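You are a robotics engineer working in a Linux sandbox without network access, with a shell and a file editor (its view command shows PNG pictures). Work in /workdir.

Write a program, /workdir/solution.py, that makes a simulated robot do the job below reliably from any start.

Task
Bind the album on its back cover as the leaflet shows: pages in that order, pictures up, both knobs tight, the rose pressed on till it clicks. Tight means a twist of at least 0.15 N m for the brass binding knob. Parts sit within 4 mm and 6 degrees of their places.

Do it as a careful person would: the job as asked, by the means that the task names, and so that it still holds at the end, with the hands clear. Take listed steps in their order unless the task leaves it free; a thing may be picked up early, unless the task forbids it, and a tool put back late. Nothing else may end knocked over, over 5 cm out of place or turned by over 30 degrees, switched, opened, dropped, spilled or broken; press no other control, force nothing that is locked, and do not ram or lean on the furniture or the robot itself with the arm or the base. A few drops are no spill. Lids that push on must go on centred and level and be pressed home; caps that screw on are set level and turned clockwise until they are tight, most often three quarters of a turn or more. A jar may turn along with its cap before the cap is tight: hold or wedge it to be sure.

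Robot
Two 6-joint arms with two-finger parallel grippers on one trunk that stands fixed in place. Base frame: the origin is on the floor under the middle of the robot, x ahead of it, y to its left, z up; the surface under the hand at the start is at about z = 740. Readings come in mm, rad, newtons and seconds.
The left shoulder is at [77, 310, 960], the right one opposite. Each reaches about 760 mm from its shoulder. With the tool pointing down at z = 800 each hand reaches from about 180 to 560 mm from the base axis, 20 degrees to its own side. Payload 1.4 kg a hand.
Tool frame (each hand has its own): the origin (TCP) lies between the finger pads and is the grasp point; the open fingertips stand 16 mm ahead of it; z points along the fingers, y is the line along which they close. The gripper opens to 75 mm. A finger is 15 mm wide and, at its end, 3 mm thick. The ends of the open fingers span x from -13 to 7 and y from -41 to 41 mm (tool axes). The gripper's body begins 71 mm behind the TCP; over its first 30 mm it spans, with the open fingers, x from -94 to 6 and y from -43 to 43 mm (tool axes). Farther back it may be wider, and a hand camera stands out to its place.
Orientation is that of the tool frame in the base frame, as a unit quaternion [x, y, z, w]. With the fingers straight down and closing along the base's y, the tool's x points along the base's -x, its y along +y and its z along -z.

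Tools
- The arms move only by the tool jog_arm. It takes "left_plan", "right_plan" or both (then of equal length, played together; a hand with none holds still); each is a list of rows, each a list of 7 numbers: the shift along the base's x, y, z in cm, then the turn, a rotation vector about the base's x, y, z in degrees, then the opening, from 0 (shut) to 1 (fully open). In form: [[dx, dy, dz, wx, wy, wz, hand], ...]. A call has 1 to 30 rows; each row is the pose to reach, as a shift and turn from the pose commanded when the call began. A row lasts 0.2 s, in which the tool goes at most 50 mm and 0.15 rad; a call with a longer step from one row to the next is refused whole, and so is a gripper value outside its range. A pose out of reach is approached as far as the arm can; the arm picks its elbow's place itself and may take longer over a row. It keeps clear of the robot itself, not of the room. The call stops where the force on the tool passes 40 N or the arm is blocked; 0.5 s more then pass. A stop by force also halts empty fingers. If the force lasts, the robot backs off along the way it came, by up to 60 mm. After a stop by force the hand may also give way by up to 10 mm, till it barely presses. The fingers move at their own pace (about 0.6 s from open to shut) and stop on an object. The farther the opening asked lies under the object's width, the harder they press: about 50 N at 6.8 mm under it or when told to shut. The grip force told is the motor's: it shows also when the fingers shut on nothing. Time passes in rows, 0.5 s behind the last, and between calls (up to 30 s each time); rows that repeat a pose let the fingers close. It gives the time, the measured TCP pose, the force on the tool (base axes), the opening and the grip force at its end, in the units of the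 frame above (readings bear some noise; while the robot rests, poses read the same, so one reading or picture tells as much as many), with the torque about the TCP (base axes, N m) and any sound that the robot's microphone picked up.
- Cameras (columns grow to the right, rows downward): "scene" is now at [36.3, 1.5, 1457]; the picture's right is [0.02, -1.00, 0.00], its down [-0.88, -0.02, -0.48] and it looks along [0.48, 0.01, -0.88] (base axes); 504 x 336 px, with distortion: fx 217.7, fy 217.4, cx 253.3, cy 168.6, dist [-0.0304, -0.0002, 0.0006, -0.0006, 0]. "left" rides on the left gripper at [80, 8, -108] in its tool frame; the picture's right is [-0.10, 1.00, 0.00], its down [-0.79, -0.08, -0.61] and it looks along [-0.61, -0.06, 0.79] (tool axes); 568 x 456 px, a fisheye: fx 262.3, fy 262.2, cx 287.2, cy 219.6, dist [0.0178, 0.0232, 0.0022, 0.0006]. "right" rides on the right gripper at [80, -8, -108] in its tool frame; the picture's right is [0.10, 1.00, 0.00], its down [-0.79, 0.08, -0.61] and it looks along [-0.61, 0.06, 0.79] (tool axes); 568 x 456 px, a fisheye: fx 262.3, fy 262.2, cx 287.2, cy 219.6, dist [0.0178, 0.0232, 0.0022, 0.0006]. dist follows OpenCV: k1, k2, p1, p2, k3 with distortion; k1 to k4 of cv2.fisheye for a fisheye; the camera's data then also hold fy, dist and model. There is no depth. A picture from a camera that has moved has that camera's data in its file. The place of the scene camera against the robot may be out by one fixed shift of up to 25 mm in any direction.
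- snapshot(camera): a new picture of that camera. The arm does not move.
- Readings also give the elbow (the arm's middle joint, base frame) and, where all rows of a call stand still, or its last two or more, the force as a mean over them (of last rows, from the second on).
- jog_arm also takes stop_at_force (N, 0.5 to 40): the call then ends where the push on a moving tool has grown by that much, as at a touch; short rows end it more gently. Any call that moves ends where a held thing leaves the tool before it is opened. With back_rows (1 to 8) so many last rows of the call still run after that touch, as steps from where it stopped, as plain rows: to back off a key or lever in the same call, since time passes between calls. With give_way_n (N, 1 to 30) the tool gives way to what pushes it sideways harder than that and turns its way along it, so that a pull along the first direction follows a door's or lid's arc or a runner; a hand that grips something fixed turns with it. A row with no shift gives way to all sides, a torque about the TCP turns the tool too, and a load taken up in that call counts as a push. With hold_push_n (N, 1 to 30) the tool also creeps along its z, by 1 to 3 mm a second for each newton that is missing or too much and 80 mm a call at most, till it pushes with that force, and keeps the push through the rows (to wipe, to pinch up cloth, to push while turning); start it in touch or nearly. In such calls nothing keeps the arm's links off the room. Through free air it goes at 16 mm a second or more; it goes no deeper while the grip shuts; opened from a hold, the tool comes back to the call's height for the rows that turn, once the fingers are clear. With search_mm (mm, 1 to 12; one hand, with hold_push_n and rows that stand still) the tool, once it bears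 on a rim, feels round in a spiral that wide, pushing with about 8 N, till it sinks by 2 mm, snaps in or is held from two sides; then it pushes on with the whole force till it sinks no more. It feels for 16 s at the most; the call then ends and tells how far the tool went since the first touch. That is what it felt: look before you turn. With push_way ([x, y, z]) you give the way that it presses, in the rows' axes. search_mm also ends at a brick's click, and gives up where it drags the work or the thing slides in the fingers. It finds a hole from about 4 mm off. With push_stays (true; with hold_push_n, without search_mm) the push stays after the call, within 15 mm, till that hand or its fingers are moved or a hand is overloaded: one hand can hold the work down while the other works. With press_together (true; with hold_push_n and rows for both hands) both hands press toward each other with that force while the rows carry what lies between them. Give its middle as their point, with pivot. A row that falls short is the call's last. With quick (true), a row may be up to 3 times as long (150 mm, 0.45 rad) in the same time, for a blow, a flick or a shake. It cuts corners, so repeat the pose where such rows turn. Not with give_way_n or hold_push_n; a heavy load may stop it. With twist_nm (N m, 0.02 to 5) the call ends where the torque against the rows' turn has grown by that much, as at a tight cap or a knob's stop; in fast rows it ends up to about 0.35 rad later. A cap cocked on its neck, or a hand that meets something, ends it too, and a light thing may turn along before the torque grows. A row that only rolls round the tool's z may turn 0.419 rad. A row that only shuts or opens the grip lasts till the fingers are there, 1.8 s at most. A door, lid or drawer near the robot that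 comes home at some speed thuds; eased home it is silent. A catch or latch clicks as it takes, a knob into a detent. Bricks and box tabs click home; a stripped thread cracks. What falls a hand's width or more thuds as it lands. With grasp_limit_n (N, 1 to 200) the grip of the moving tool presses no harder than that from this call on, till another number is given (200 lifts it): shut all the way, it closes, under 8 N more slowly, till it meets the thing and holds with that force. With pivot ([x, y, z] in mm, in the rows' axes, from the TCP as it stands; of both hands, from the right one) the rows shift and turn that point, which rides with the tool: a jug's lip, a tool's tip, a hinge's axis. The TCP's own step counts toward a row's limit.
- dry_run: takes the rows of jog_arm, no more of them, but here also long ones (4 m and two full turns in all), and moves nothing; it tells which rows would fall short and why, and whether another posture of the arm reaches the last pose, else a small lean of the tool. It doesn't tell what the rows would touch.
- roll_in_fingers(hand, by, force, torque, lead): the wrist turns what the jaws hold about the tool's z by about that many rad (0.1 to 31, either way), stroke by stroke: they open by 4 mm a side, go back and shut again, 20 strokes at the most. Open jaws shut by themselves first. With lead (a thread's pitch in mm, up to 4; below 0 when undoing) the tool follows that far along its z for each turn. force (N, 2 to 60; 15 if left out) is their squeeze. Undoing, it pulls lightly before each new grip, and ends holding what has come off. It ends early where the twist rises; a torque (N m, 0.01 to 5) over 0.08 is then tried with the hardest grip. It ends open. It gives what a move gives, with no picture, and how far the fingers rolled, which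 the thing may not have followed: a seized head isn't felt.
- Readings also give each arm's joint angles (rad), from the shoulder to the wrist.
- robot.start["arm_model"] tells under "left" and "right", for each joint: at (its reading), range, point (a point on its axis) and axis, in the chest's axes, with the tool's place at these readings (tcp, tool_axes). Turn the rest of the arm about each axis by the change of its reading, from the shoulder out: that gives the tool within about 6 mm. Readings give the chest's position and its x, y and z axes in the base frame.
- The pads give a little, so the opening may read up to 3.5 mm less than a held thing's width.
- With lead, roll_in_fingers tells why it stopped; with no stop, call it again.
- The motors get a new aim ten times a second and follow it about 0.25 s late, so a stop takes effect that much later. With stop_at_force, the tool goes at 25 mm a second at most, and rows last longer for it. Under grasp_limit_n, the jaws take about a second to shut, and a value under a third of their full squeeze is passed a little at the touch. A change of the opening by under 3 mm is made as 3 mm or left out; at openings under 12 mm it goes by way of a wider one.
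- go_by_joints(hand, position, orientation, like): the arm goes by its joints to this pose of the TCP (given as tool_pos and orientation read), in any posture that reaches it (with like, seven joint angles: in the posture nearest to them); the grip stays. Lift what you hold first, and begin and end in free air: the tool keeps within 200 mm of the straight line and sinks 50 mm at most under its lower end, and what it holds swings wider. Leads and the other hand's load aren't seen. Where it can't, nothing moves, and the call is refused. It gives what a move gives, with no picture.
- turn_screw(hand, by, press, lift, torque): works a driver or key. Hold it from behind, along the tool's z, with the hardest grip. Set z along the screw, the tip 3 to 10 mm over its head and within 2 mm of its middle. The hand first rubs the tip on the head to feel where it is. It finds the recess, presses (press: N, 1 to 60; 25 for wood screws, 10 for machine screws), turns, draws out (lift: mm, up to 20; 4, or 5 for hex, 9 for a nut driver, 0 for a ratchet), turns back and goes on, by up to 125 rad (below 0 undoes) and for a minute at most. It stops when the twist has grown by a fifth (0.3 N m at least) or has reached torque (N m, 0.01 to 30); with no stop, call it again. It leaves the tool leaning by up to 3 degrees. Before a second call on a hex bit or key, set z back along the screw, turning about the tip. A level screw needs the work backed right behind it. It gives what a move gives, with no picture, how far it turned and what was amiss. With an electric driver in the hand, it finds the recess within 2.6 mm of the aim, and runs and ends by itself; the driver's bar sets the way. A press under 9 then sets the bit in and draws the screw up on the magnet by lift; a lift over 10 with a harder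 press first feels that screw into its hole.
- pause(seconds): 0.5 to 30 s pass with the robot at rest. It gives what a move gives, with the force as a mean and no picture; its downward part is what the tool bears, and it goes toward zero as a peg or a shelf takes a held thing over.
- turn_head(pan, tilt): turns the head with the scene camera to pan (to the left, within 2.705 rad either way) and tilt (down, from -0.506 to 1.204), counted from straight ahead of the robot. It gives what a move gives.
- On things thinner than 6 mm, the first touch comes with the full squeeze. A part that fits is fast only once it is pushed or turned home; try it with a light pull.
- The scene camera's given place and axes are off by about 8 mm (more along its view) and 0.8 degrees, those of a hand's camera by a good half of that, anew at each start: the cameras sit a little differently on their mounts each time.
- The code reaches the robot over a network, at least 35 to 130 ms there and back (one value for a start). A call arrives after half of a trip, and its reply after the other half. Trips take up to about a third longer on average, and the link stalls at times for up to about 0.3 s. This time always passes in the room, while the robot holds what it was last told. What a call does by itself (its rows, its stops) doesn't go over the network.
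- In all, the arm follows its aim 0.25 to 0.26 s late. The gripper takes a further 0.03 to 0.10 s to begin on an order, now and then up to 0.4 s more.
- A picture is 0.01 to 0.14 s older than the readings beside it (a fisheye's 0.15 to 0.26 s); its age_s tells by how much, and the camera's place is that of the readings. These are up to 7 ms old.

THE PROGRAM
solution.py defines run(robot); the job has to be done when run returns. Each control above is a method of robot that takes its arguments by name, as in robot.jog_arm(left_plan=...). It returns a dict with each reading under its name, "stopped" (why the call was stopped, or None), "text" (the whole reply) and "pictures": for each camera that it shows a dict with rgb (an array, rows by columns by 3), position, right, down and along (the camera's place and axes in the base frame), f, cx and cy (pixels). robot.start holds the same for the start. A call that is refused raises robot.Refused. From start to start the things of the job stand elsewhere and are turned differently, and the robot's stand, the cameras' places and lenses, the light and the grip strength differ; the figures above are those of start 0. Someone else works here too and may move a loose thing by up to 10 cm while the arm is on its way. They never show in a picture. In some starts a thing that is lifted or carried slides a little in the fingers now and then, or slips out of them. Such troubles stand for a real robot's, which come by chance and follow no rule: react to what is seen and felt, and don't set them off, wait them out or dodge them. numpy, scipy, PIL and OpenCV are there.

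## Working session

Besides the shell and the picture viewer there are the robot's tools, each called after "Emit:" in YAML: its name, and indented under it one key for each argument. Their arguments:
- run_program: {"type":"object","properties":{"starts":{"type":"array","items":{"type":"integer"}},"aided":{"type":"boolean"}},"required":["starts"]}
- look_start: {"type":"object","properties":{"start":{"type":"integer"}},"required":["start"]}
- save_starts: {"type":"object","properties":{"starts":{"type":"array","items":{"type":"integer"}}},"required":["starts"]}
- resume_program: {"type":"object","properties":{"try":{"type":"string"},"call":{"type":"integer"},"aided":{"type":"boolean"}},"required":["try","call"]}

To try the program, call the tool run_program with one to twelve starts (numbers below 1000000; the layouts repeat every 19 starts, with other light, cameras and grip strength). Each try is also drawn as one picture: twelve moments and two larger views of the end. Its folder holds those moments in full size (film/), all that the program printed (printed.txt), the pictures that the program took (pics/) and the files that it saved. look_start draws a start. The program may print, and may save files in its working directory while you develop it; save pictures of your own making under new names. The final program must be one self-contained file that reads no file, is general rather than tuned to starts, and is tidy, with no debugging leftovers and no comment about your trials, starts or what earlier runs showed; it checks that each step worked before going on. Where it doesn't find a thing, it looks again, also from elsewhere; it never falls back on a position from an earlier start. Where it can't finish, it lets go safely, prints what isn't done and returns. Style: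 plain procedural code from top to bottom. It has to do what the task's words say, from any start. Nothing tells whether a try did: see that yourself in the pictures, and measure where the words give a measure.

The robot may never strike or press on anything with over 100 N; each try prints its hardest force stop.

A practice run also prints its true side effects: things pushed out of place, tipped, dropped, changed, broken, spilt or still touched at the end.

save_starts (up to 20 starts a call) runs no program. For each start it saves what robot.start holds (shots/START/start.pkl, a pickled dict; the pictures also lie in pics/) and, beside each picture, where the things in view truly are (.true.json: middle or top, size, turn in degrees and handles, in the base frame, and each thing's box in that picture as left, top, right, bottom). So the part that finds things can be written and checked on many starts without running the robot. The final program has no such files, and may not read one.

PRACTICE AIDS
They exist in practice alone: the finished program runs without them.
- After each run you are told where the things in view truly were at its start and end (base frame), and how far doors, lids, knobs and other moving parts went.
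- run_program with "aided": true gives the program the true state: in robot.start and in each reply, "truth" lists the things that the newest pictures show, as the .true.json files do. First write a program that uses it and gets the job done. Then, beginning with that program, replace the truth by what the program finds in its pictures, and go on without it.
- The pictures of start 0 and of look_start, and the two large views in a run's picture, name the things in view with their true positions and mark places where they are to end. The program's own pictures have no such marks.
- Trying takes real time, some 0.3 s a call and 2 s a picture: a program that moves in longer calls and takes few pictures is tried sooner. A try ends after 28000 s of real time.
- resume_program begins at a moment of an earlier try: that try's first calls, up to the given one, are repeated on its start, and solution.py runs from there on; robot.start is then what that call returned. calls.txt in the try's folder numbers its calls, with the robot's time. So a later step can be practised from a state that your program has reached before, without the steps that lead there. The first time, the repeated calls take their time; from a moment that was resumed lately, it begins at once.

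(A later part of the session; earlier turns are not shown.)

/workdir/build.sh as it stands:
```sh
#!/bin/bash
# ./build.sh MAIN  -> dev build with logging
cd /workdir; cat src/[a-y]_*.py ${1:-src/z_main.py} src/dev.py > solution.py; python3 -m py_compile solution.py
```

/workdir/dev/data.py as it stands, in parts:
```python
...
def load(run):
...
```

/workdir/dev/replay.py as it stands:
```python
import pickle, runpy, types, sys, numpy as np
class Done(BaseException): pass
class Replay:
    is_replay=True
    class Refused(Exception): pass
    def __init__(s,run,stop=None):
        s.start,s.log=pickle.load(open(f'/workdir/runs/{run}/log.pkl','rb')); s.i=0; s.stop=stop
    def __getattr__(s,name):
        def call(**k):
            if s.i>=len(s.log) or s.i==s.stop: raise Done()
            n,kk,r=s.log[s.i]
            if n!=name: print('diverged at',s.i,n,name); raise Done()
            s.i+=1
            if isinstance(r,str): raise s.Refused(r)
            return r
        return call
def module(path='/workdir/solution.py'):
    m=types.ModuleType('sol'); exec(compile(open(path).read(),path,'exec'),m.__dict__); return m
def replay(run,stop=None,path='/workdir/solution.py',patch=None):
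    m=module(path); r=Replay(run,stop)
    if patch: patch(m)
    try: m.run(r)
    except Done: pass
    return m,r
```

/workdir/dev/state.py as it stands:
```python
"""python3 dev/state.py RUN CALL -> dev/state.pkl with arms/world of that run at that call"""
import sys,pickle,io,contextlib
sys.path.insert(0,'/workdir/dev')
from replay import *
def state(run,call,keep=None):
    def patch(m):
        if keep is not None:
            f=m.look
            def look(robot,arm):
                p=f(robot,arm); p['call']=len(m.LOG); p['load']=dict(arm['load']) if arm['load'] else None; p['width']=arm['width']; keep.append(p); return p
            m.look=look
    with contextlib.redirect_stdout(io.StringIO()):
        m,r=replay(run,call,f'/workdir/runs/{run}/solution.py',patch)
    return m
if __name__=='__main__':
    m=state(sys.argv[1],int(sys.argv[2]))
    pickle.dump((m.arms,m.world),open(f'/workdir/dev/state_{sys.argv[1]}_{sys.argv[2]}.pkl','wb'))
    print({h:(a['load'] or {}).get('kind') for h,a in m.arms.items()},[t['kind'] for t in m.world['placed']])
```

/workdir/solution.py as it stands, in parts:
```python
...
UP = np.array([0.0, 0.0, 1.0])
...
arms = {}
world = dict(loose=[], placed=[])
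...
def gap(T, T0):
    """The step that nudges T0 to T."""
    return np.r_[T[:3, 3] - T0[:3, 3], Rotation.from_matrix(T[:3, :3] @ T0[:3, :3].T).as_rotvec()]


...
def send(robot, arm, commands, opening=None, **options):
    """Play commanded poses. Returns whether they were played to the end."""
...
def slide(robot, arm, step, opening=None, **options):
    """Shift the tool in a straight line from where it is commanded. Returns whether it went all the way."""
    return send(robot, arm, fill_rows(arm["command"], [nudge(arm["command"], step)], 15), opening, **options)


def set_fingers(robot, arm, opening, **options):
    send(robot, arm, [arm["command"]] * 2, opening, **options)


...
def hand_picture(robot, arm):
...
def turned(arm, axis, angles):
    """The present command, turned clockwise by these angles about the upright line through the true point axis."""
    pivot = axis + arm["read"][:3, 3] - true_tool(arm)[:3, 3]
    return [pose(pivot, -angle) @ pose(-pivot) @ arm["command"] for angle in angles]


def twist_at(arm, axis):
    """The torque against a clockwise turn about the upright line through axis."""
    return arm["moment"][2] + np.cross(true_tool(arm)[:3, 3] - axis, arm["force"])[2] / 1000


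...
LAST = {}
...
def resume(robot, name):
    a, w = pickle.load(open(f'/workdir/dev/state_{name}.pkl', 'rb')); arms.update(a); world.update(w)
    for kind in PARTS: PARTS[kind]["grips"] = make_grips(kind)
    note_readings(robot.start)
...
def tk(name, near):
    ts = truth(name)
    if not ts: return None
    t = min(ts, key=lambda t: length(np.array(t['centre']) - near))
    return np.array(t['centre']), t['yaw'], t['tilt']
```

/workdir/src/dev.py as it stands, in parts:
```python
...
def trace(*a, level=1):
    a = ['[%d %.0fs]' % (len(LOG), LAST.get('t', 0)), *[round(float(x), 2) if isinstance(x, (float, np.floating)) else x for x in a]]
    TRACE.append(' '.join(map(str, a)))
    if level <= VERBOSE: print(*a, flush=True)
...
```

Emit:
run_program:
  starts: [19,24,30,34]
  aided: true

```text
start 19: the program ran to its end; ended at 1999 s after 1030 calls; force stops 0; side effects: none; picture: runs/027_start19/film.png
truly, at the start (base frame, mm): red album page middle [378.0, -162.0, 753.0], turned -2.0 degrees; wooden spacer ring middle [318.0, 345.0, 752.0], turned -37.0 degrees; wooden spacer ring middle [418.0, 111.0, 752.0], turned -129.0 degrees; teal album page middle [345.0, 220.0, 753.0], turned -90.0 degrees; wooden spacer ring middle [526.0, 177.0, 752.0], turned 176.0 degrees; wooden spacer ring middle [309.0, 115.0, 752.0], turned 72.0 degrees; yellow album page middle [583.0, 377.0, 753.0], turned 39.0 degrees; wooden spacer ring middle [543.0, 111.0, 752.0], turned 146.0 degrees; wooden spacer ring middle [299.0, -16.0, 752.0], turned 69.0 degrees; purple front cover middle [343.0, -303.0, 757.0], turned 180.0 degrees; brass binding knob middle [366.0, 337.0, 754.0], turned -141.0 degrees; brass binding knob middle [461.0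, 128.0, 754.0], turned 51.0 degrees; white cover rose middle [566.0, -267.0, 758.0], turned 95.0 degrees; album project board middle [405.0, 0.0, 746.0], turned -90.0 degrees; back cover middle [450.0, 0.0, 772.0], turned -90.0 degrees; album leaflet middle [712.0, 7.0, 873.0], turned -81.0 degrees
truly, at the end (base frame, mm): red album page middle [377.0, 12.0, 761.0], turned -35.0 degrees; teal album page middle [374.0, 11.0, 772.0], turned -37.0 degrees; yellow album page middle [374.0, 11.0, 783.0], turned -37.0 degrees; purple front cover middle [374.0, 10.0, 797.0], turned -37.0 degrees; brass binding knob middle [425.0, 64.0, 761.0], turned 147.0 degrees; brass binding knob middle [343.0, 74.0, 799.0], turned -32.0 degrees; white cover rose middle [566.0, -269.0, 758.0], turned 95.0 degrees
[45 91s] STOPPED stopped in row 16 (right hand): the held thing left the tool; the commanded pose is now th
Step 1: the red page slipped out of the fingers.
Step 7: the yellow page isn't in its place.
Step 11: the fingers missed the knob.
[390 548s] STOPPED stopped in row 4 (left hand): the held thing left the tool; the commanded pose is now the 
[525 732s] STOPPED stopped in row 1 (left hand): the held thing left the tool; the commanded pose is now the 
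[547 760s] STOPPED stopped in row 5 (left hand): the held thing left the tool; the commanded pose is now the 
Step 12: the knob slipped out of the fingers.
Step 12: the knob isn't in its place.
Step 12: the knob isn't where it was.
Step 12: the knob isn't where it was.
Step 12: the knob isn't where it was.
Step 12: the knob isn't where it was.
Step 12: the knob isn't where it was.
Step 12: the knob isn't where it was.
Step 12: no knob is to be seen.
Step 12: no knob is to be seen.
Step 12: the knob isn't where it was.
Step 12: no knob is to be seen.
Step 12: the knob isn't where it was.
Step 12: the knob isn't where it was.
Not done: knob, rose.

start 24: the program ran to its end; ended at 878 s after 730 calls; force stops 0; side effects: none; picture: runs/027_start24/film.png
truly, at the start (base frame, mm): red album page middle [492.0, -206.0, 753.0], turned -95.0 degrees; wooden spacer ring middle [479.0, 203.0, 752.0], turned 90.0 degrees; wooden spacer ring middle [380.0, -63.0, 752.0], turned 24.0 degrees; teal album page middle [295.0, 320.0, 753.0], turned -90.0 degrees; wooden spacer ring middle [252.0, 192.0, 752.0], turned 55.0 degrees; wooden spacer ring middle [311.0, 80.0, 752.0], turned -16.0 degrees; yellow album page middle [445.0, 320.0, 753.0], turned -90.0 degrees; wooden spacer ring middle [381.0, -279.0, 752.0], turned 173.0 degrees; wooden spacer ring middle [245.0, 56.0, 752.0], turned 73.0 degrees; purple front cover middle [280.0, -94.0, 757.0], turned -87.0 degrees; brass binding knob middle [438.0, 528.0, 751.0], turned 59.0 degrees; brass binding knob middle [524.0, 503.0, 754.0], turned 91.0 degrees; white cover rose middle [468.0, -335.0, 752.0], turned -163.0 degrees; album project board middle [355.0, 100.0, 746.0], turned -90.0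 degrees; back cover middle [400.0, 100.0, 772.0], turned -90.0 degrees; album leaflet middle [642.0, 103.0, 873.0], turned -89.0 degrees
truly, at the end (base frame, mm): red album page middle [409.0, 90.0, 757.0], turned 45.0 degrees; wooden spacer ring middle [342.0, 67.0, 770.0], turned 156.0 degrees; wooden spacer ring middle [342.0, 67.0, 781.0], turned -86.0 degrees; teal album page middle [408.0, 89.0, 768.0], turned 45.0 degrees; wooden spacer ring middle [387.0, 22.0, 759.0], turned 173.0 degrees; wooden spacer ring middle [386.0, 21.0, 770.0], turned 76.0 degrees; yellow album page middle [408.0, 88.0, 779.0], turned 44.0 degrees; wooden spacer ring middle [386.0, 21.0, 781.0], turned 1.0 degrees; wooden spacer ring middle [342.0, 67.0, 759.0], turned -68.0 degrees; purple front cover middle [409.0, 89.0, 793.0], turned 44.0 degrees; brass binding knob middle [437.0, 527.0, 751.0], turned 58.0 degrees; brass binding knob middle [342.0, 67.0, 799.0], turned -24.0 degrees; white cover rose middle [468.0, -335.0, 752.0], turned -163.0 degrees; album project board middle [354.0, 99.0, 746.0], turned -90.0 degrees; folded teal t-shirt middle [521.0, -709.0, 770.0], turned -89.0 degrees; folded teal t-shirt middle [527.0, -703.0, 750.0], turned -91.0 degrees
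Step 4: the teal page has moved.
Step 4: the teal page isn't where it was.
Step 11: the knob isn't where it was.
Step 11: the fingers missed the knob.
Step 11: the fingers missed the knob.
Step 11: the fingers missed the knob.
Step 11: the fingers missed the knob.
Step 11: the fingers missed the knob.
Step 11: the fingers missed the knob.
Step 11: the fingers missed the knob.
Step 11: the fingers missed the knob.
Step 11: the fingers missed the knob.
Step 11: the fingers missed the knob.
Step 11: the fingers missed the knob.
Step 11: the fingers missed the knob.
Step 11: the fingers missed the knob.
Not done: knob, knob, rose.

start 30: the program ran to its end; ended at 966 s after 806 calls; force stops 0; side effects: none; picture: runs/027_start30/film.png
truly, at the start (base frame, mm): red album page middle [545.0, -70.0, 753.0], turned -90.0 degrees; wooden spacer ring middle [335.0, 125.0, 752.0], turned -53.0 degrees; wooden spacer ring middle [394.0, 249.0, 752.0], turned 126.0 degrees; teal album page middle [395.0, 370.0, 753.0], turned -90.0 degrees; wooden spacer ring middle [349.0, 222.0, 752.0], turned 14.0 degrees; wooden spacer ring middle [367.0, 35.0, 752.0], turned 33.0 degrees; yellow album page middle [545.0, 370.0, 753.0], turned -90.0 degrees; wooden spacer ring middle [496.0, 35.0, 752.0], turned 91.0 degrees; wooden spacer ring middle [434.0, 257.0, 752.0], turned 111.0 degrees; purple front cover middle [395.0, -70.0, 757.0], turned -90.0 degrees; brass binding knob middle [406.0, 551.0, 754.0], turned 85.0 degrees; brass binding knob middle [487.0, 553.0, 754.0], turned -86.0 degrees; white cover rose middle [408.0, -200.0, 758.0], turned -83.0 degrees; album project board middle [455.0, 150.0, 746.0], turned -90.0 degrees; back cover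 middle [500.0, 150.0, 772.0], turned -90.0 degrees
truly, at the end (base frame, mm): red album page middle [439.0, 143.0, 759.0], turned -8.0 degrees; teal album page middle [439.0, 144.0, 770.0], turned -8.0 degrees; yellow album page middle [439.0, 144.0, 781.0], turned -8.0 degrees; purple front cover middle [439.0, 144.0, 796.0], turned -8.0 degrees; brass binding knob middle [380.0, 185.0, 799.0], turned -28.0 degrees; brass binding knob middle [371.0, 121.0, 802.0], turned 157.0 degrees; white cover rose middle [408.0, -201.0, 758.0], turned -83.0 degrees; back cover middle [438.0, 143.0, 774.0], turned -8.0 degrees; album project board middle [455.0, 149.0, 746.0], turned -90.0 degrees
Step 12: the knob doesn't go on.
Step 11: the fingers missed the knob.
Step 11: the fingers missed the knob.
Step 11: the fingers missed the knob.
Step 11: the fingers missed the knob.
Step 11: the fingers missed the knob.
Step 11: the fingers missed the knob.
Step 11: the fingers missed the knob.
Step 11: the fingers missed the knob.
Step 11: the fingers missed the knob.
Step 11: the fingers missed the knob.
Step 11: the fingers missed the knob.
Step 11: the fingers missed the knob.
Step 11: the fingers missed the knob.
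Step 11: the fingers missed the knob.
Not done: knob, rose.

start 34: the program ran to its end; ended at 1117 s after 722 calls; force stops 0; side effects: none; picture: runs/027_start34/film.png
truly, at the start (base frame, mm): red album page middle [595.0, -170.0, 753.0], turned -90.0 degrees; wooden spacer ring middle [465.0, 53.0, 752.0], turned -60.0 degrees; wooden spacer ring middle [411.0, 225.0, 752.0], turned 24.0 degrees; teal album page middle [433.0, 339.0, 753.0], turned -75.0 degrees; wooden spacer ring middle [388.0, -58.0, 752.0], turned 109.0 degrees; wooden spacer ring middle [424.0, 78.0, 752.0], turned -114.0 degrees; yellow album page middle [643.0, 371.0, 753.0], turned 12.0 degrees; wooden spacer ring middle [649.0, 115.0, 752.0], turned 132.0 degrees; wooden spacer ring middle [548.0, 180.0, 752.0], turned 89.0 degrees; purple front cover middle [445.0, -211.0, 757.0], turned -74.0 degrees; brass binding knob middle [508.0, 163.0, 754.0], turned 59.0 degrees; brass binding knob middle [417.0, 143.0, 754.0], turned -178.0 degrees; white cover rose middle [591.0, -336.0, 758.0], turned -76.0 degrees; album project board middle [505.0, 50.0, 746.0], turned -90.0 degrees; back cover middle [550.0, 50.0, 772.0], turned -90.0 degrees
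truly, at the end (base frame, mm): red album page middle [551.0, 52.0, 757.0], turned -90.0 degrees; teal album page middle [550.0, 51.0, 768.0], turned -91.0 degrees; yellow album page middle [550.0, 52.0, 779.0], turned -90.0 degrees; purple front cover middle [552.0, 51.0, 794.0], turned -89.0 degrees; brass binding knob middle [582.0, 114.0, 795.0], turned 134.0 degrees; brass binding knob middle [518.0, 114.0, 795.0], turned -154.0 degrees; white cover rose middle [553.0, 26.0, 806.0], turned -46.0 degrees
Step 7: the yellow page isn't in its place.
Step 11: the fingers missed the knob.
The album is bound, both knobs are tight and the rose has clicked.
```

```bash
cd /workdir && for r in 30 34; do echo == $r; awk '/STEP knob/{f=1} f' runs/027_start$r/trace.txt | grep -v -E '\] (look|cell|load) ' | head -42 | cut -c1-170; done
```

```text
== 30
[292 371s] STEP knob left [10.  0.] 0.29 False [401.48 554.09 748.  ]
[294 376s] measured knob [401.87 554.17 748.  ] 0.0 0.0 0.94
[296 378s] measured knob [401.97 554.31 748.  ] 0.0 0.0 0.96
[296 378s] grip miss [-1.91  0.46  1.86 -0.16  0.3  -0.25] [ 0.2 -0.1 -0.2]
[299 380s] shut [ 0.25 -0.18  0.46  0.04 -0.08 -0.05] [-0.24 -0.27  0.19] 23.8
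[305 390s] miss [-0.85  2.02  0.78] 0.46 [0.3 0.  0. ]
[307 392s] miss [ 0.94 -0.87  0.3 ] 0.09 [ 0.4 -0.3  0.1]
[309 394s] miss [-1.56  0.1  -1.26] 0.28 [ 2.1 -0.4 -1.1]
[311 397s] miss [-0.61  1.7  -1.34] 0.14 [-0.1 -0.1  0.6]
[313 399s] miss [0.62 0.15 0.91] 0.37 [-0.1  0.3 -0.3]
[315 400s] peck 0 46.87 [ 0.38 -0.38] 0.11 0.15 [ 0.1 -0.1  0.7]
[319 406s] is at knob [-0.14 -0.03 -0.    0.   -0.   -0.  ] 0.9
[319 406s] album [-0.08 -1.15] -0.17 0.84
[319 406s] strokes left 405.0 180.0 5.0
[321 411s] is at knob [ 0.13 -0.04  0.    0.   -0.    0.  ] 0.92
[323 413s] regrip [-0.32  0.65 -2.51  0.21  0.71 -0.05] [ 0.2  0.2 -0.3]
[325 414s] regrip [ 0.84  0.07  3.4   0.1  -0.21 -0.07] [0.2 0.2 0.7]
[327 415s] regrip [-0.92  0.27  1.32  0.12 -0.16 -0.07] [1.2 0.  0.1]
[329 418s] STOPPED stopped in row 5 (left hand): the torque grew by the amount asked; the commanded pose is n
[329 418s] twist stop 385.27
[330 419s] feel 2.5 -0.04 0.08 [ 2.3 -0.3  1.9] 23.8
[331 420s] feel 5.0 -0.03 0.08 [-1.9  0.2 -0.3] 23.8
[332 421s] feel 7.5 -0.04 0.08 [-0.9 -0.9 -1.4] 23.8
[333 422s] feel 10.0 -0.03 0.08 [ 0.5 -0.2  1.3] 23.8
[334 426s] STOPPED stopped in row 15 (left hand): the torque grew by the amount asked; the commanded pose is 
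[334 426s] twist stop 279.65
[335 427s] feel 2.5 -0.05 0.08 [ 0.4  0.2 -0.1] 23.8
[336 428s] feel 5.0 -0.03 0.08 [-2.5  0.5  1.1] 23.8
[337 429s] feel 7.5 -0.03 0.08 [ 0.6 -0.6  1. ] 23.8
[338 430s] feel 10.0 -0.03 0.08 [1.5 0.2 1.3] 23.8
[339 435s] stroke 225.0 0.01 [ 2.4  0.2 -0.6]
[343 444s] regrip [ 0.24 -0.61  2.38 -0.45  0.    0.43] [ 0.1 -0.2 -0.5]
[345 445s] regrip [ 1.58 -0.21  0.9  -0.16 -0.38 -0.61] [ 1.2  0.1 -0.6]
[347 453s] stroke 450.0 0.02 [-0.4  0.7  1.8]
[351 462s] regrip [-1.5  -0.76  1.76 -0.22  0.22 -0.28] [-2.9 -0.4 -0.7]
[353 463s] regrip [-0.84 -0.33  0.33  0.05  0.14 -0.74] [2.2 0.3 0.4]
[355 471s] stroke 675.0 0.03 [-0.3  1.3  0.7]
[359 480s] regrip [ 0.86  0.53  2.64 -0.44  0.01  0.36] [2.5 0.2 0. ]
[361 481s] regrip [ 1.04  1.14 -0.5  -0.12 -0.19 -0.37] [ 0.5 -0.5 -0.8]
[363 490s] STOPPED stopped in row 30 (left hand): the torque grew by the amount asked; the commanded pose is 
[363 490s] twist stop 542.39
[364 491s] feel 2.5 0.03 0.02 [0.  1.1 2.2] 23.8
== 34
[375 467s] STEP knob left [25.  0.] 1.98 False [506.74 157.52 748.  ]
[378 479s] measured knob [506.95 156.98 748.  ] 0.0 0.0 0.98
[380 481s] measured knob [507.03 157.06 748.  ] 0.0 0.0 0.98
[380 481s] grip miss [-1.82  3.25  2.56 -0.42  0.51  0.22] [-0.6 -0.3  0. ]
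[383 483s] shut [ 0.88 -0.31 -1.52 -0.57  0.04  0.06] [ 0.3  -0.1   0.47] 23.8
[389 493s] miss [2.29 3.46 1.8 ] 0.2 [-1.6  0.8 -0.3]
[391 495s] miss [-0.51  1.11 -2.64] 0.34 [ 0.1 -0.5  0.4]
[393 497s] miss [-0.61  0.15  0.3 ] 0.17 [ 0.2 -0.8  0.4]
[395 498s] peck 0 46.27 [-0.18 -0.01] -0.19 0.06 [-0.1  0.3  3.5]
[399 504s] is at knob [-0.61  0.02  0.   -0.   -0.    0.  ] 0.94
[399 504s] album [-0.25  1.02] 0.25 0.75
[399 504s] strokes left 285.0 180.0 30.0
[401 508s] is at knob [-1.07 -0.39  0.    0.   -0.    0.  ] 0.98
[403 510s] regrip [-2.   -0.84 -1.43  0.24 -0.08 -0.21] [-0.2 -0.1  0.1]
[405 515s] stroke 105.0 0.04 [-2.8 -0.8 -1.8]
[408 520s] regrip [-1.33 -1.4  -1.72  0.34  0.25  0.15] [-2.7  1.5 -0.8]
[410 525s] stroke 210.0 0.01 [-1.  -0.8 -0.6]
[413 530s] regrip [-1.85 -2.3  -1.09  0.48  0.47  1.83] [-1.8  0.9 -0.4]
[415 536s] stroke 315.0 0.01 [-2.8  0.8 -1. ]
[418 541s] regrip [-0.4  -0.3  -3.33  0.54  0.15 -0.32] [ 0.4 -0.4 -0.4]
[420 542s] regrip [-0.5   0.21  1.22 -0.07  0.12 -0.31] [-0.8 -0.4  0.8]
[422 547s] stroke 420.0 0.03 [-0.5 -1.3 -1.4]
[425 552s] regrip [-1.71 -0.27 -2.37  0.26  0.61 -0.05] [ 1.1 -0.9  0.5]
[427 558s] stroke 525.0 0.03 [ 1.4  0.9 -0.7]
[430 563s] regrip [ 0.5  -0.12 -3.02 -0.53  0.81  0.43] [ 0.   0.  -0.8]
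[432 564s] regrip [-0.13 -0.75 -0.36 -0.53  0.14 -0.41] [-2.7  2.6  0. ]
[434 570s] stroke 630.0 0.04 [-3.1  0.4 -0.6]
[437 575s] regrip [-2.1  -1.34 -3.36  0.88 -0.03 -0.25] [-1.6  0.3 -0.1]
[439 576s] regrip [-0.86  1.34 -1.77  0.28  0.12 -0.1 ] [ 1.2 -0.1 -0.2]
[441 582s] stroke 735.0 0.02 [-3.6  0.5 -0.9]
[444 586s] regrip [-1.16  0.18 -2.06  0.23  0.18  0.23] [-3.1  1.2 -1.1]
[446 592s] stroke 840.0 0.05 [-1.7  0.4  0.2]
[449 597s] regrip [-0.86 -1.47 -1.84  0.32  0.29  0.45] [-2.5  1.2  0.4]
[451 602s] stroke 945.0 -0.0 [-0.2  0.9  1.2]
[454 607s] regrip [-0.45 -0.18 -1.43  0.37  0.31  0.23] [-2.2  1.4 -0.4]
[456 612s] stroke 1050.0 0.05 [0.8 0.1 2.9]
[459 617s] regrip [ 0.05 -0.77 -1.08  0.18  0.2   0.03] [-3.1  2.1  0.7]
[461 623s] stroke 1155.0 0.04 [ 0.9 -0.2  0. ]
[464 628s] regrip [-0.94 -1.07 -2.56  0.42  0.18 -0.12] [-1.5  1.6 -0.3]
[466 629s] regrip [ 0.73  0.65  0.85 -0.27 -0.19 -0.07] [-2.6  1.  -0.5]
[468 634s] stroke 1260.0 0.1 [-1.8  0.2 -1.1]
[471 639s] regrip [-1.25 -1.56 -2.45  0.16  0.29  0.05] [-3.1  1.2  0.4]
```

```bash
cd /workdir && r=30; awk '/STEP knob/{f=1} f' runs/027_start$r/trace.txt | grep -v -E '\] (look|cell|load|regrip|STOPPED) ' | sed -n 36,110p | grep -v -E 'feel (2.5|5.0|7.5) ' | cut -c1-130; for r in 19 24 34; do echo == $r;  grep -B7 -m1 'missed the knob' runs/027_start$r/trace.txt | grep -v -E '\] (look|cell|load) '| cut -c1-150; done
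```

```text
[372 498s] feel 10.0 0.0 0.02 [1.6 2.  0.2] 23.8
[373 499s] TEXT left hand out of reach, approached as far as the arm can: row 1 (row 1: joint 6 at its end (1 is at the shoulder);
[373 499s] twist stop 530.43
[377 503s] feel 10.0 0.01 0.02 [-0.7  3.6  0.5] 23.8
[378 504s] TEXT left hand out of reach, approached as far as the arm can: row 1 (row 1: joint 6 at its end (1 is at the shoulder);
[378 504s] twist stop 529.39
[382 508s] feel 10.0 -0.02 0.02 [0.5 4.8 0.8] 23.4
[383 508s] TEXT left hand out of reach, approached as far as the arm can: row 1 (row 1: joint 6 at its end (1 is at the shoulder);
[383 508s] twist stop 528.17
[387 512s] feel 10.0 -0.04 0.02 [1.  6.  1.8] 23.4
[388 513s] TEXT left hand out of reach, approached as far as the arm can: row 1 (row 1: joint 6 at its end (1 is at the shoulder);
[388 513s] twist stop 526.83
[392 517s] feel 10.0 0.04 0.02 [4.4 6.8 1.9] 23.4
[393 518s] TEXT left hand out of reach, approached as far as the arm can: row 1 (row 1: joint 6 at its end (1 is at the shoulder);
[393 518s] twist stop 525.64
[397 522s] feel 10.0 -0.01 0.02 [1.8 9.  3. ] 23.4
[398 523s] TEXT left hand out of reach, approached as far as the arm can: row 1 (row 1: joint 6 at its end (1 is at the shoulder);
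[398 523s] twist stop 524.38
[402 527s] feel 10.0 0.1 0.02 [6.2 8.4 2.3] 23.4
[403 528s] feel 12.5 0.01 0.02 [ 3.7 10.2  2.9] 23.4
[404 528s] TEXT left hand out of reach, approached as far as the arm can: row 1 (row 1: joint 6 at its end (1 is at the shoulder);
[404 528s] twist stop 522.47
[408 532s] feel 10.0 0.16 0.02 [8.4 9.7 3.3] 23.4
[409 533s] feel 12.5 0.07 0.02 [ 6.3 10.1  2.7] 23.4
[410 534s] feel 15.0 0.11 0.02 [ 5.6 10.9  2.9] 23.4
[411 535s] feel 17.5 0.09 0.02 [ 6.6 11.5  3.3] 23.4
[412 536s] feel 20.0 0.1 0.02 [ 7.  11.1  4.3] 23.4
[413 537s] TEXT left hand out of reach, approached as far as the arm can: row 2 (row 2: joint 6 at its end (1 is at the shoulder);
[413 537s] feel 22.5 0.12 0.02 [ 6.3 11.   4.3] 23.4
[417 541s] feel 10.0 0.19 0.02 [ 9.1 11.8  4.3] 23.4
[418 542s] feel 12.5 0.14 0.02 [ 8.5 11.6  4.9] 23.4
[419 543s] feel 15.0 0.15 0.02 [ 7.6 13.   3.9] 23.4
[420 544s] feel 17.5 0.34 0.02 [ 9.7 11.2  3.7] 23.4
[420 544s] stroke 597.53 0.36 [ 9.7 11.2  3.7]
[423 547s] STEP knob left [10.  0.] 0.39 False [482.5 556.5 748. ]
[426 557s] measured knob [482.91 556.19 748.  ] 0.0 0.0 0.96
[428 560s] measured knob [483.02 556.48 748.  ] 0.0 0.0 0.98
[428 560s] grip miss [ 1.61 -1.82  2.07  0.28 -0.03 -0.48] [-0.6 -0.4  0.4]
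[431 562s] shut [-2.04  1.4  -1.24 -0.16 -0.27  0.48] [0.42 0.73 1.44] 23.4
[437 571s] miss [ 0.65 -0.26  1.63] 1.15 [-0.4  0.2 -0.1]
[439 573s] peck 0 48.98 [-0.77  0.11] 0.8 1.23 [-0.4 -0.2  1.7]
[441 574s] peck 0 48.6 [-1.99  0.37] 0.77 0.92 [-0.1  0.7  2. ]
[443 576s] peck 0 48.6 [-1.74  0.54] 0.77 0.81 [-0.3 -0.1  4. ]
[445 578s] peck 0 50.52 [0.47 0.13] 0.76 0.8 [-1.7  0.4  3.1]
[447 579s] peck 0 50.6 [ 1.45 -0.14] 0.78 1.01 [-0.8 -0.8  4.3]
[449 581s] peck 0 48.82 [-1.49  0.17] 0.74 0.58 [-1.5  0.4  3.2]
[451 583s] peck 0 49.06 [-1.45  0.18] 0.92 0.5 [-0.9  0.1  2.5]
[453 584s] peck 0 50.87 [ 3.06 -0.93] 0.92 1.15 [-0.5  0.5  2.6]
== 19
[370 518s] regrip [ 0.38 -2.57  5.28 -0.39  0.64 -0.32] [ 0.4 -0.3 -0.3]
[372 520s] regrip [-0.49 -0.03 -1.18 -0.32  0.23 -0.03] [-2.3  1.1 -0.2]
[373 522s] SETBACK the fingers missed the knob
== 24
[562 721s] regrip [ 6.98  3.03  8.45 -2.49 -0.9   1.39] [ 0.4 -1.   0.4]
[564 722s] regrip [ 2.87 -1.78  3.17 -0.82 -0.67 -0.62] [ 0.  -0.1 -0.3]
[566 723s] regrip [-0.06 -0.87 -2.09  0.14  0.19 -0.22] [ 0.4 -0.2 -0.2]
[567 724s] SETBACK the fingers missed the knob
== 34
[488 674s] regrip [-0.38  0.19 -0.33 -0.04 -0.08 -0.36] [2.6 0.1 0.4]
[490 682s] stroke 1680.0 0.03 [-3.   1.2  1. ]
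[493 687s] regrip [-1.51 -0.48 -1.55  0.36  0.67  0.1 ] [-1.1  0.6 -1.4]
[494 689s] SETBACK the fingers missed the knob
```

```bash
cd /workdir && cat > dev/calls.py <<'E'
"""python3 dev/calls.py RUN a b [names…]: readings and truth per call"""
import sys,pickle,numpy as np
np.set_printoptions(precision=1,suppress=True,linewidth=220)
st,log=pickle.load(open(f'/workdir/runs/{sys.argv[1]}/log.pkl','rb'))
names=sys.argv[4:]
for i in range(int(sys.argv[2])-1,min(int(sys.argv[3]),len(log))):
    n,k,r=log[i]
    if isinstance(r,str): print(i+1,r[:100]); continue
    if n=='jog_arm':
        h='left' if 'left_plan' in k else 'right'; rows=k[h+'_plan']
        print(i+1,h[0],len(rows),'rows to',np.array(rows[-1][:6])*[10,10,10,1,1,1],'op %.0f'%(rows[-1][6]*75),'| at',np.array(r[h+'_tool_pos']),'w',r[h+'_gripper_width'],r[h+'_gripper_force'],'F',np.array(r[h+'_force']),'Mz',r[h+'_moment'][2],(r['stopped'] or '')[:60],r.get('heard',''),'OOR'*('out of reach' in r['text']))
    elif names:
        print(i+1,'  ',[(t['name'].split()[0],[round(x) for x in t['centre']],round(t['yaw']),t['tilt']) for t in r.get('truth',[]) if any(w in t['name'] for w in names)])
E
python3 dev/calls.py 027_start34 491 497; python3 dev/calls.py 027_start19 367 392 back knob | cut -c1-210;  python3 dev/calls.py 027_start24 555 570 back knob| cut -c1-210
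```

```text
491 l 2 rows to [0. 0. 0. 0. 0. 0.] op 40 | at [581.5 117.9 819.6] w 40.1 0.0 F [-0.3 -0.5 -0.2] Mz -0.01   
492 l 16 rows to [ -5.  -12.6   1.3  -4.6   3.6 105.9] op 40 | at [577.1 105.1 820.7] w 40.1 0.1 F [-1.1  0.6 -1.4] Mz -0.01   
494 l 2 rows to [0. 0. 0. 0. 0. 0.] op 0 | at [576.4  99.9 827. ] w 0.0 36.7 F [0.2 0.8 0.3] Mz -0.02   
495 l 2 rows to [0. 0. 0. 0. 0. 0.] op 12 | at [578.8  99.7 824.5] w 11.9 0.2 F [ 0.3 -1.7  1.7] Mz -0.01   
496 l 4 rows to [ 0.  0. 45.  0.  0.  0.] op 12 | at [575.9 102.4 861.1] w 11.9 0.0 F [-0.5  0.  -0.5] Mz -0.02   
497 l 6 rows to [  0.1  -0.2 -15.1  -0.    0.   -0.1] op 40 | at [577.  102.6 853.1] w 40.1 0.2 F [-0.6 -1.   0.7] Mz 0.01   
367 l 1 rows to [-2.4  0.2 -1.3  0.9 -0.5 -0.1] op 40 | at [483.3  57.5 814.6] w 40.3 0.0 F [-0.9  0.1  0.5] Mz 0.03   
368    [('brass', [366, 337, 754], -141, 0), ('brass', [482, 64, 801], 169, 0), ('back', [450, 1, 772], -90, 0)]
369 l 1 rows to [-1.2 -1.7  3.5 -0.4 -0.2 -0.5] op 40 | at [481.6  56.  815.3] w 40.3 0.0 F [ 0.4 -0.3 -0.3] Mz 0.0   
370    [('brass', [366, 337, 754], -141, 0), ('brass', [482, 64, 801], 169, 0), ('back', [450, 1, 772], -90, 0)]
371 l 1 rows to [ 0.4 -2.6  5.3 -0.4  0.6 -0.3] op 40 | at [483.2  54.1 822.7] w 40.3 0.0 F [-2.3  1.1 -0.2] Mz 0.02   
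372    [('brass', [366, 337, 754], -141, 0), ('brass', [482, 64, 801], 169, 0), ('back', [450, 1, 772], -90, 0)]
373 l 2 rows to [0. 0. 0. 0. 0. 0.] op 0 | at [483.4  50.4 829.3] w 0.0 35.2 F [-0.2  0.6  0.3] Mz -0.01   
374 l 2 rows to [0. 0. 0. 0. 0. 0.] op 12 | at [483.1  51.6 826.6] w 12.0 0.0 F [0.4 0.2 0.2] Mz 0.01   
375 l 4 rows to [ 0.  0. 45.  0.  0.  0.] op 12 | at [481.5  52.2 863.2] w 12.0 0.0 F [-0.9  0.9 -0.6] Mz 0.02   
376 l 6 rows to [  2.7   1.9 -17.5  -0.1   0.1   0.7] op 40 | at [482.7  54.  847.2] w 40.0 0.0 F [ 0.3 -0.3  1.2] Mz 0.0   
377    [('brass', [366, 337, 754], -141, 0), ('brass', [483, 64, 801], 173, 0), ('back', [451, 1, 772], -90, 0)]
378 l 4 rows to [  0.3   2.3 -35.3  -0.   -0.    0.2] op 40 | at [482.9  53.7 818.5] w 40.0 0.0 F [-1.2  1.7 -0.1] Mz -0.02   
379    [('brass', [366, 337, 754], -141, 0), ('brass', [483, 64, 801], 173, 0), ('back', [451, 1, 772], -90, 0)]
380 l 2 rows to [0. 0. 0. 0. 0. 0.] op 0 | at [482.5  55.  816.5] w 23.7 49.9 F [-0.2  0.3 -0.4] Mz -0.04   
381 l 28 rows to [ -1.2   2.2   1.7  -5.3   8.1 149.6] op 0 | at [482.4  58.3 815.8] w 23.5 50.1 F [ 2.6 -1.5  0.1] Mz 0.04   
382 l 2 rows to [0. 0. 0. 0. 0. 0.] op 40 | at [482.7  59.8 815.6] w 39.5 0.1 F [ 0.5 -0.3  0. ] Mz 0.0   
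383 l 30 rows to [  -0.1   -3.3   -0.9    5.    -7.6 -149.6] op 40 | at [482.6  55.  817.3] w 39.5 0.0 F [-2.2  1.2 -0.2] Mz -0.02   
384    [('brass', [366, 337, 754], -141, 0), ('brass', [483, 64, 800], -35, 0), ('back', [451, 1, 772], -90, 0)]
385 l 1 rows to [-4.1  1.1 -0.9  0.8 -0.4  1.3] op 40 | at [477.9  58.1 812.3] w 39.5 0.1 F [ 1.4 -0.7 -0.6] Mz -0.04   
386    [('brass', [366, 337, 754], -141, 0), ('brass', [483, 64, 800], -35, 0), ('back', [451, 1, 772], -90, 0)]
387 l 1 rows to [ 3.4 -3.9  6.9 -0.4 -0.1 -1.2] op 40 | at [480.3  55.2 819.2] w 39.5 0.0 F [-2.6  1.9  0.6] Mz 0.0   
388    [('brass', [366, 337, 754], -141, 0), ('brass', [483, 64, 800], -35, 0), ('back', [451, 1, 772], -90, 0)]
389 l 2 rows to [0. 0. 0. 0. 0. 0.] op 0 | at [481.1  53.6 822.1] w 22.7 50.1 F [-0.3  0.5  0.6] Mz -0.01   
390 l 28 rows to [  0.8   6.2  -5.7  -5.8   7.2 149.6] op 0 | at [483.5  53.7 826.3] w 0.0 38.8 F [-0.4 -1.   1.3] Mz -0.02 stopped in row 4 (left hand): the held thing left the tool;   
391 l 2 rows to [-0.1 -0.1  0.   0.  -0.  -2.5] op 0 | at [483.4  54.  826.9] w 0.0 38.8 F [ 0.6  0.1 -0.8] Mz 0.03   
392 l 2 rows to [-0.1 -0.   0.  -0.   0.  -2.5] op 0 | at [483.   53.4 827.3] w 0.0 39.1 F [ 1.8 -0.1  0.9] Mz -0.02   
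555 l 2 rows to [-3.1  6.7  0.  -0.  -0.  -2.5] op 0 | at [282.5  84.3 821.7] w 22.4 59.0 F [1.7 0.1 2. ] Mz 0.02   OOR
556 l 2 rows to [-3.1  6.7  0.  -0.  -0.  -2.5] op 0 | at [282.5  84.3 821.7] w 22.4 58.6 F [0.6 1.6 2.3] Mz 0.03   OOR
557 l 2 rows to [-3.1  6.7  0.  -0.  -0.  -2.5] op 0 | at [282.5  84.3 821.8] w 22.4 59.0 F [ 0.2 -0.3  2.4] Mz 0.01   OOR
558 l 2 rows to [-3.1  6.7  0.  -0.  -0.  -2.5] op 0 | at [282.5  84.3 821.8] w 22.4 59.0 F [ 0.4 -0.4  2.3] Mz -0.01   OOR
559 l 2 rows to [0. 0. 0. 0. 0. 0.] op 40 | at [276.6  83.1 817. ] w 39.6 0.0 F [-0.2 -1.2  0.2] Mz 0.0   
560 l 30 rows to [ 148.4   77.4   -8.1   25.7   26.8 -138.1] op 40 | at [410.7  99.5 826.5] w 39.0 0.1 F [-4.3 -9.1  5.4] Mz 0.16   
561 l 7 rows to [ 0.3  0.1 -0.2 -0.9 -1.9 51.7] op 40 | at [423.9 156.4 805.4] w 39.6 0.0 F [ 0.4 -1.   0.4] Mz -0.04   
562    [('brass', [437, 527, 751], 58, 25), ('brass', [342, 67, 799], -24, 0), ('back', [410, 88, 772], 44, 0)]
563 l 1 rows to [ 7.   3.   8.5 -2.5 -0.9  1.4] op 40 | at [427.9 161.8 810.5] w 39.6 0.0 F [ 0.  -0.1 -0.3] Mz 0.0   
564    [('brass', [437, 527, 751], 58, 25), ('brass', [342, 67, 799], -24, 0), ('back', [410, 88, 772], 44, 0)]
565 l 1 rows to [ 2.9 -1.8  3.2 -0.8 -0.7 -0.6] op 40 | at [431.4 160.6 815.8] w 39.6 0.2 F [ 0.4 -0.2 -0.2] Mz -0.01   
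566    [('brass', [437, 527, 751], 58, 25), ('brass', [342, 67, 799], -24, 0), ('back', [410, 88, 772], 44, 0)]
567 l 2 rows to [0. 0. 0. 0. 0. 0.] op 0 | at [431.4 160.2 815.6] w 0.0 44.9 F [-0.5 -0.3 -0.2] Mz 0.0   
568 l 2 rows to [0. 0. 0. 0. 0. 0.] op 12 | at [431.6 159.6 816.3] w 12.0 0.1 F [ 1.9  0.6 -0.1] Mz -0.02   
569 l 4 rows to [ 0.  0. 45.  0.  0.  0.] op 12 | at [431.8 159.6 858.9] w 12.0 0.1 F [-0.4  0.2 -0.1] Mz -0.02   
570 l 6 rows to [ -9.6  -3.3 -26.4   3.2   1.3  -0.8] op 40 | at [423.1 155.8 839.6] w 40.0 0.1 F [0.9 0.1 0.3] Mz -0.02   
```

```bash
cd /workdir && cat > dev/summ.py <<'E'
"""python3 dev/summ.py RUN…: one line per step"""
import sys,re
for run in sys.argv[1:]:
    print('==',run); cur=None; out=[]
    def flush():
        if cur: print(cur['head'],'miss%d peck%d'%(cur['miss'],cur['peck']),*cur['notes'])
    for ln in open(f'/workdir/runs/{run}/trace.txt'):
        m=re.match(r'\[(\d+) (\d+)s\] (.*)',ln)
        if not m: continue
        c,t,x=m.groups()
        if x.startswith('STEP'):
            flush(); w=re.match(r'STEP (.*) (left|right) \[(.*?)\] (\S+) (\w+)',x)
            cur=dict(head='%4s %-11s %s p%s c%s%s'%(c,w[1],w[2][0],w[3].split()[0],w[4],' RELAY'*(w[5]=='True')),miss=0,peck=0,notes=[])
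        elif cur is None: continue
        elif x.startswith('miss'): cur['miss']+=1
        elif x.startswith('peck'): cur['peck']+=1
        elif x.startswith('SETBACK'): cur['notes'].append(f'<{c}:{x[8:]}>')
        elif x.startswith('is at'): cur['notes'].append('at'+x.split()[-1])
        elif x.startswith('measured'): cur['notes'].append('m'+x.split()[-1])
        elif x.startswith('load') and float(x.split()[-2])>1.5: cur['notes'].append(f'slid{x.split()[-2]}/{x.split()[-3]}@{c}')
        elif x.startswith('TEXT') and 'reach' in x: cur['notes'].append('OOR') if 'OOR' not in cur['notes'] else 0
        elif x.startswith('STOPPED') and 'torque' not in x and 'left the' not in x: cur['notes'].append('STOP@'+c)
        elif x.startswith('REFUSED'): cur['notes'].append('REFUSED@'+c)
    flush()
E
python3 dev/summ.py 027_start19 027_start24 027_start30 027_start34 | cut -c1-200 | grep -v ' knob '; grep -h 'is at yellow' runs/027_start{19,34,24,30}/trace.txt; awk '/STEP rose/{f=1} f' runs/027_start34/trace.txt | grep -v -E '\] (look|cell) ' | cut -c1-150; grep -E '\] (cover|feel|twist)' runs/027_start34/trace.txt | cut -c1-120
```

```text
== 027_start19
  35 red page    r p10. c3.1 miss0 peck0 m0.9 m0.91 <45:the red page slipped out of the fingers> at0.31 at0.22 m0.95
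  52 red page    r p10. c4.72 miss4 peck2 m0.93 m0.96 at0.94
  79 ring        l p5. c0.53 miss2 peck7 m0.98 m0.92 at0.9
 113 ring        l p5. c0.53 miss2 peck2 m0.98 m0.97 at0.85
 138 teal page   l p15. c3.45 miss2 peck2 m0.9 m0.95 at0.93
 161 ring        l p5. c0.52 miss2 peck2 m0.95 m1.0 at0.92
 185 ring        l p5. c0.53 miss3 peck2 m1.0 m1.0 at0.88
 211 yellow page l p20. c12.19 miss4 peck2 m0.94 m0.98 m0.96 slid3.54/0.95@222 at0.46 <241:the yellow page isn't in its place> at0.92
 252 ring        l p5. c0.61 miss2 peck5 m0.97 m0.73 at0.78
 283 ring        l p15. c1.09 miss2 peck2 m0.95 m0.97 at0.9
 306 front cover r p10. c3.1 miss4 peck2 m0.96 m0.94 slid2.31/0.98@326 at0.95
== 027_start24
  35 red page    r p15. c3.48 miss3 peck3 m0.95 m0.97 at0.93
  62 ring        l p5. c0.53 miss2 peck6 m0.98 m0.98 at0.82
  95 ring        l p5. c0.53 miss2 peck2 m0.97 m0.98 at0.77
 118 teal page   l p5. c3.0 miss0 peck0 m0.91 m0.08 <122:the teal page has moved>
 124 teal page   l p5. c3.6 miss0 peck0 m0.05 <126:the teal page isn't where it was> m0.94
 134 teal page   l p5. c3.0 miss2 peck4 m0.92 m0.93 at0.96
 161 ring        l p5. c0.52 miss2 peck2 m1.0 m1.0 at0.87
 184 ring        l p5. c0.53 miss2 peck4 m0.98 m0.98 at0.9
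 211 yellow page l p5. c3.0 miss2 peck2 m0.93 m0.95 at0.97
 234 ring        l p5. c0.57 miss2 peck2 m1.0 m0.95 at0.77
 258 ring        r p25. c2.2 miss5 peck2 m0.97 m0.98 at0.8
 288 front cover l p5. c3.03 miss3 peck2 m0.96 m0.96 at0.96
== 027_start30
  31 red page    r p20. c17.6 RELAY miss0 peck0 m0.93 m0.98
  45 red page    l p35. c7.63 miss2 peck2 m0.98 m0.94 at0.98
  69 ring        l p5. c0.55 miss3 peck2 m0.95 m0.95 at0.9
  94 ring        l p5. c0.53 miss2 peck2 m0.93 m1.0 at0.87
 117 teal page   l p10. c3.1 miss3 peck2 m0.91 m0.95 at0.94
 142 ring        l p5. c0.55 miss4 peck2 m1.0 m1.0 at0.92
 170 ring        l p5. c0.53 miss2 peck2 m0.98 m0.98 at0.82
 193 yellow page l p10. c3.1 miss3 peck2 m0.9 m0.95 at0.94
 218 ring        l p5. c0.55 miss2 peck3 m0.98 m0.97 at0.72
 244 ring        l p15. c1.15 miss2 peck2 m0.87 m0.9 at0.88
 267 front cover l p20. c4.0 miss3 peck2 m0.97 m0.97 at0.94
== 027_start34
  33 red page    r p35. c6.84 miss4 peck2 m0.9 m0.97 at0.94
  60 ring        l p25. c2.19 miss2 peck3 m0.97 m1.0 at0.8
  87 ring        l p5. c0.56 miss4 peck2 m1.0 m0.97 at0.8
 114 teal page   l p25. c5.03 miss3 peck10 m0.96 m0.97 at0.96
 155 ring        l p20. c2.03 miss4 peck2 m0.95 m0.95 at0.83
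 182 ring        l p10. c0.7 miss3 peck2 m0.95 m0.98 at0.88
 207 yellow page l p35. c8.86 miss6 peck2 m1.0 m0.9 at0.85 <238:the yellow page isn't in its place> at0.92
 250 ring        l p20. c2.01 miss6 peck2 m0.97 m1.0 at0.8
 282 ring        l p35. c4.83 miss4 peck21 m1.0 m0.8 at0.9
 347 front cover r p35. c6.86 miss4 peck2 m0.95 m0.98 at0.91
 693 rose        r p30. c4.54 miss3 peck1 m0.8 m0.69 at0.74
[241 335s] is at yellow page [-0.83  0.32 -0.1  -0.08 -1.54  0.96] 0.46
[252 365s] is at yellow page [-3.12 -0.43 -0.44  0.12 -0.07 -1.68] 0.92
[238 304s] is at yellow page [ 1.06  1.34  2.89  0.89 -0.25 -0.48] 0.85
[250 337s] is at yellow page [-1.92 -0.57 -0.48  0.25  0.19 -0.56] 0.92
[234 322s] is at yellow page [ 0.16  0.96 -0.32  0.18  0.42 -0.24] 0.97
[218 288s] is at yellow page [ 0.23 -1.43 -0.23  0.16  0.47 -0.13] 0.94
[693 1074s] STEP rose right [30.  0.] 4.54 False [ 589.98 -341.63  748.  ]
[695 1080s] measured rose [ 589.29 -341.35  748.  ] 0.0 0.0 0.8
[697 1082s] measured rose [ 590.65 -341.6   748.  ] 0.0 0.0 0.69
[697 1082s] grip miss [-1.18  6.67  0.27 -0.03  0.43  0.43] [0.2 0.5 0.1]
[700 1085s] shut [-1.25 -0.02 -1.69  0.02  0.15  0.  ] [-0.59 -0.25  0.19] 33.3
[706 1092s] miss [-3.63  6.07 -0.7 ] 0.33 [-1.1  0.   0.4]
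[708 1095s] miss [ 0.54 -0.72 -0.43] 0.46 [ 1.8  1.6 -0.4]
[710 1097s] miss [ 0.05  0.09 -2.17] 0.08 [0.2 0.2 0.2]
[712 1098s] peck 0 49.7 [-0.16 -0.08] -0.02 0.07 [-4.1 -0.6  1.9]
[714 1101s] TEXT heard: snap
[714 1101s] press 5 [-1.13 -1.24  6.23] 1
[715 1103s] press 10 [-2.46 -2.32 12.4 ] 1
[719 1108s] is at rose [ -0.22  -0.33  -0.    -0.02  -0.   -29.86] 0.74
[719 1108s] album [0.41 1.19] -0.28 1.0
[722 1117s] cpu 83.23
[528 752s] twist stop 194.49
[529 753s] feel 2.5 0.01 0.04 [-1.2  0.  -1.6] 22.8
[530 754s] feel 5.0 0.04 0.04 [-0.6 -0.2 -0.3] 22.8
[531 755s] feel 7.5 0.07 0.04 [-0.5 -0.2 -0.8] 22.8
[532 756s] feel 10.0 0.01 0.04 [0.1 0.8 0.2] 22.4
[538 765s] twist stop 284.28
[539 766s] feel 2.5 0.05 0.04 [ 0.7 -0.3  0.3] 23.8
[540 767s] feel 5.0 0.12 0.04 [ 1.3 -1.2  1.7] 23.8
[541 768s] feel 7.5 0.14 0.04 [ 0.3 -0.2 -0.4] 23.8
[542 769s] feel 10.0 0.15 0.04 [-2.7  0.   0.5] 23.8
[543 770s] feel 12.5 0.19 0.04 [0.7 0.8 1.4] 23.8
[544 770s] feel 15.0 0.36 0.04 [-0.5 -1.1  0.5] 23.8
[661 1005s] twist stop 249.26
[662 1006s] feel 2.5 0.14 0.05 [ 0.8 -0.3  0.1] 23.5
[663 1007s] feel 5.0 0.41 0.05 [ 1.1 -1.2  0.7] 23.5
[672 1019s] feel 2.5 0.21 0.04 [ 0.7 -1.9  3.7] 23.1
[673 1020s] feel 5.0 0.27 0.04 [-0.8 -0.2  1.8] 23.1
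[686 1058s] cover [ 2.15  0.47 -0.69 -0.02  0.08  0.82] 0.82 [np.True_, np.True_]
```

```bash
cd /workdir && cp solution.py /tmp/sol_027.py && python3 dev/state.py 027_start34 544 && grep -n -E '^ *(543|544|545)\b' runs/027_start34/calls.txt | cut -c1-150; head -3 runs/027_start34/calls.txt | cut -c1-200; cat > dev/main_probe.py <<'E'
def run(robot):
    resume(robot, '027_start34_544')
    arm = arms['left']; knob = world['placed'][-1]; axis = knob['pose'][:3, 3]
    r0 = arm['read']
    for k in range(22):
        if k:
            send(robot, arm, turned(arm, axis, [2.5 if k < 12 else 4] * 2))
        heard = LAST.get('heard'); LAST['heard'] = None
        hand_picture(robot, arm)
        print(k, 'hand %.1f' % -np.degrees(gap(arm['read'], r0)[5]), 'twist %.2f' % twist_at(arm, axis), arm['force'], arm['width'], heard,
              *[tk(n, axis)[1:] + (tk(n, axis)[0][2],) if tk(n, axis) else None for n in ('knob', 'back', 'front')])
    set_fingers(robot, arm, 40)
    slide(robot, arm, 40 * UP)
E
./build.sh dev/main_probe.py
```

```text
{'left': None, 'right': None} ['red page', 'ring', 'ring', 'teal page', 'ring', 'ring', 'yellow page', 'ring', 'ring', 'front cover', 'knob']
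543:543 769.6 s jog_arm
544:544 770.5 s jog_arm
545:545 771.3 s jog_arm
1 3.2 s jog_arm
2 6.4 s jog_arm
3 7.5 s turn_head
```

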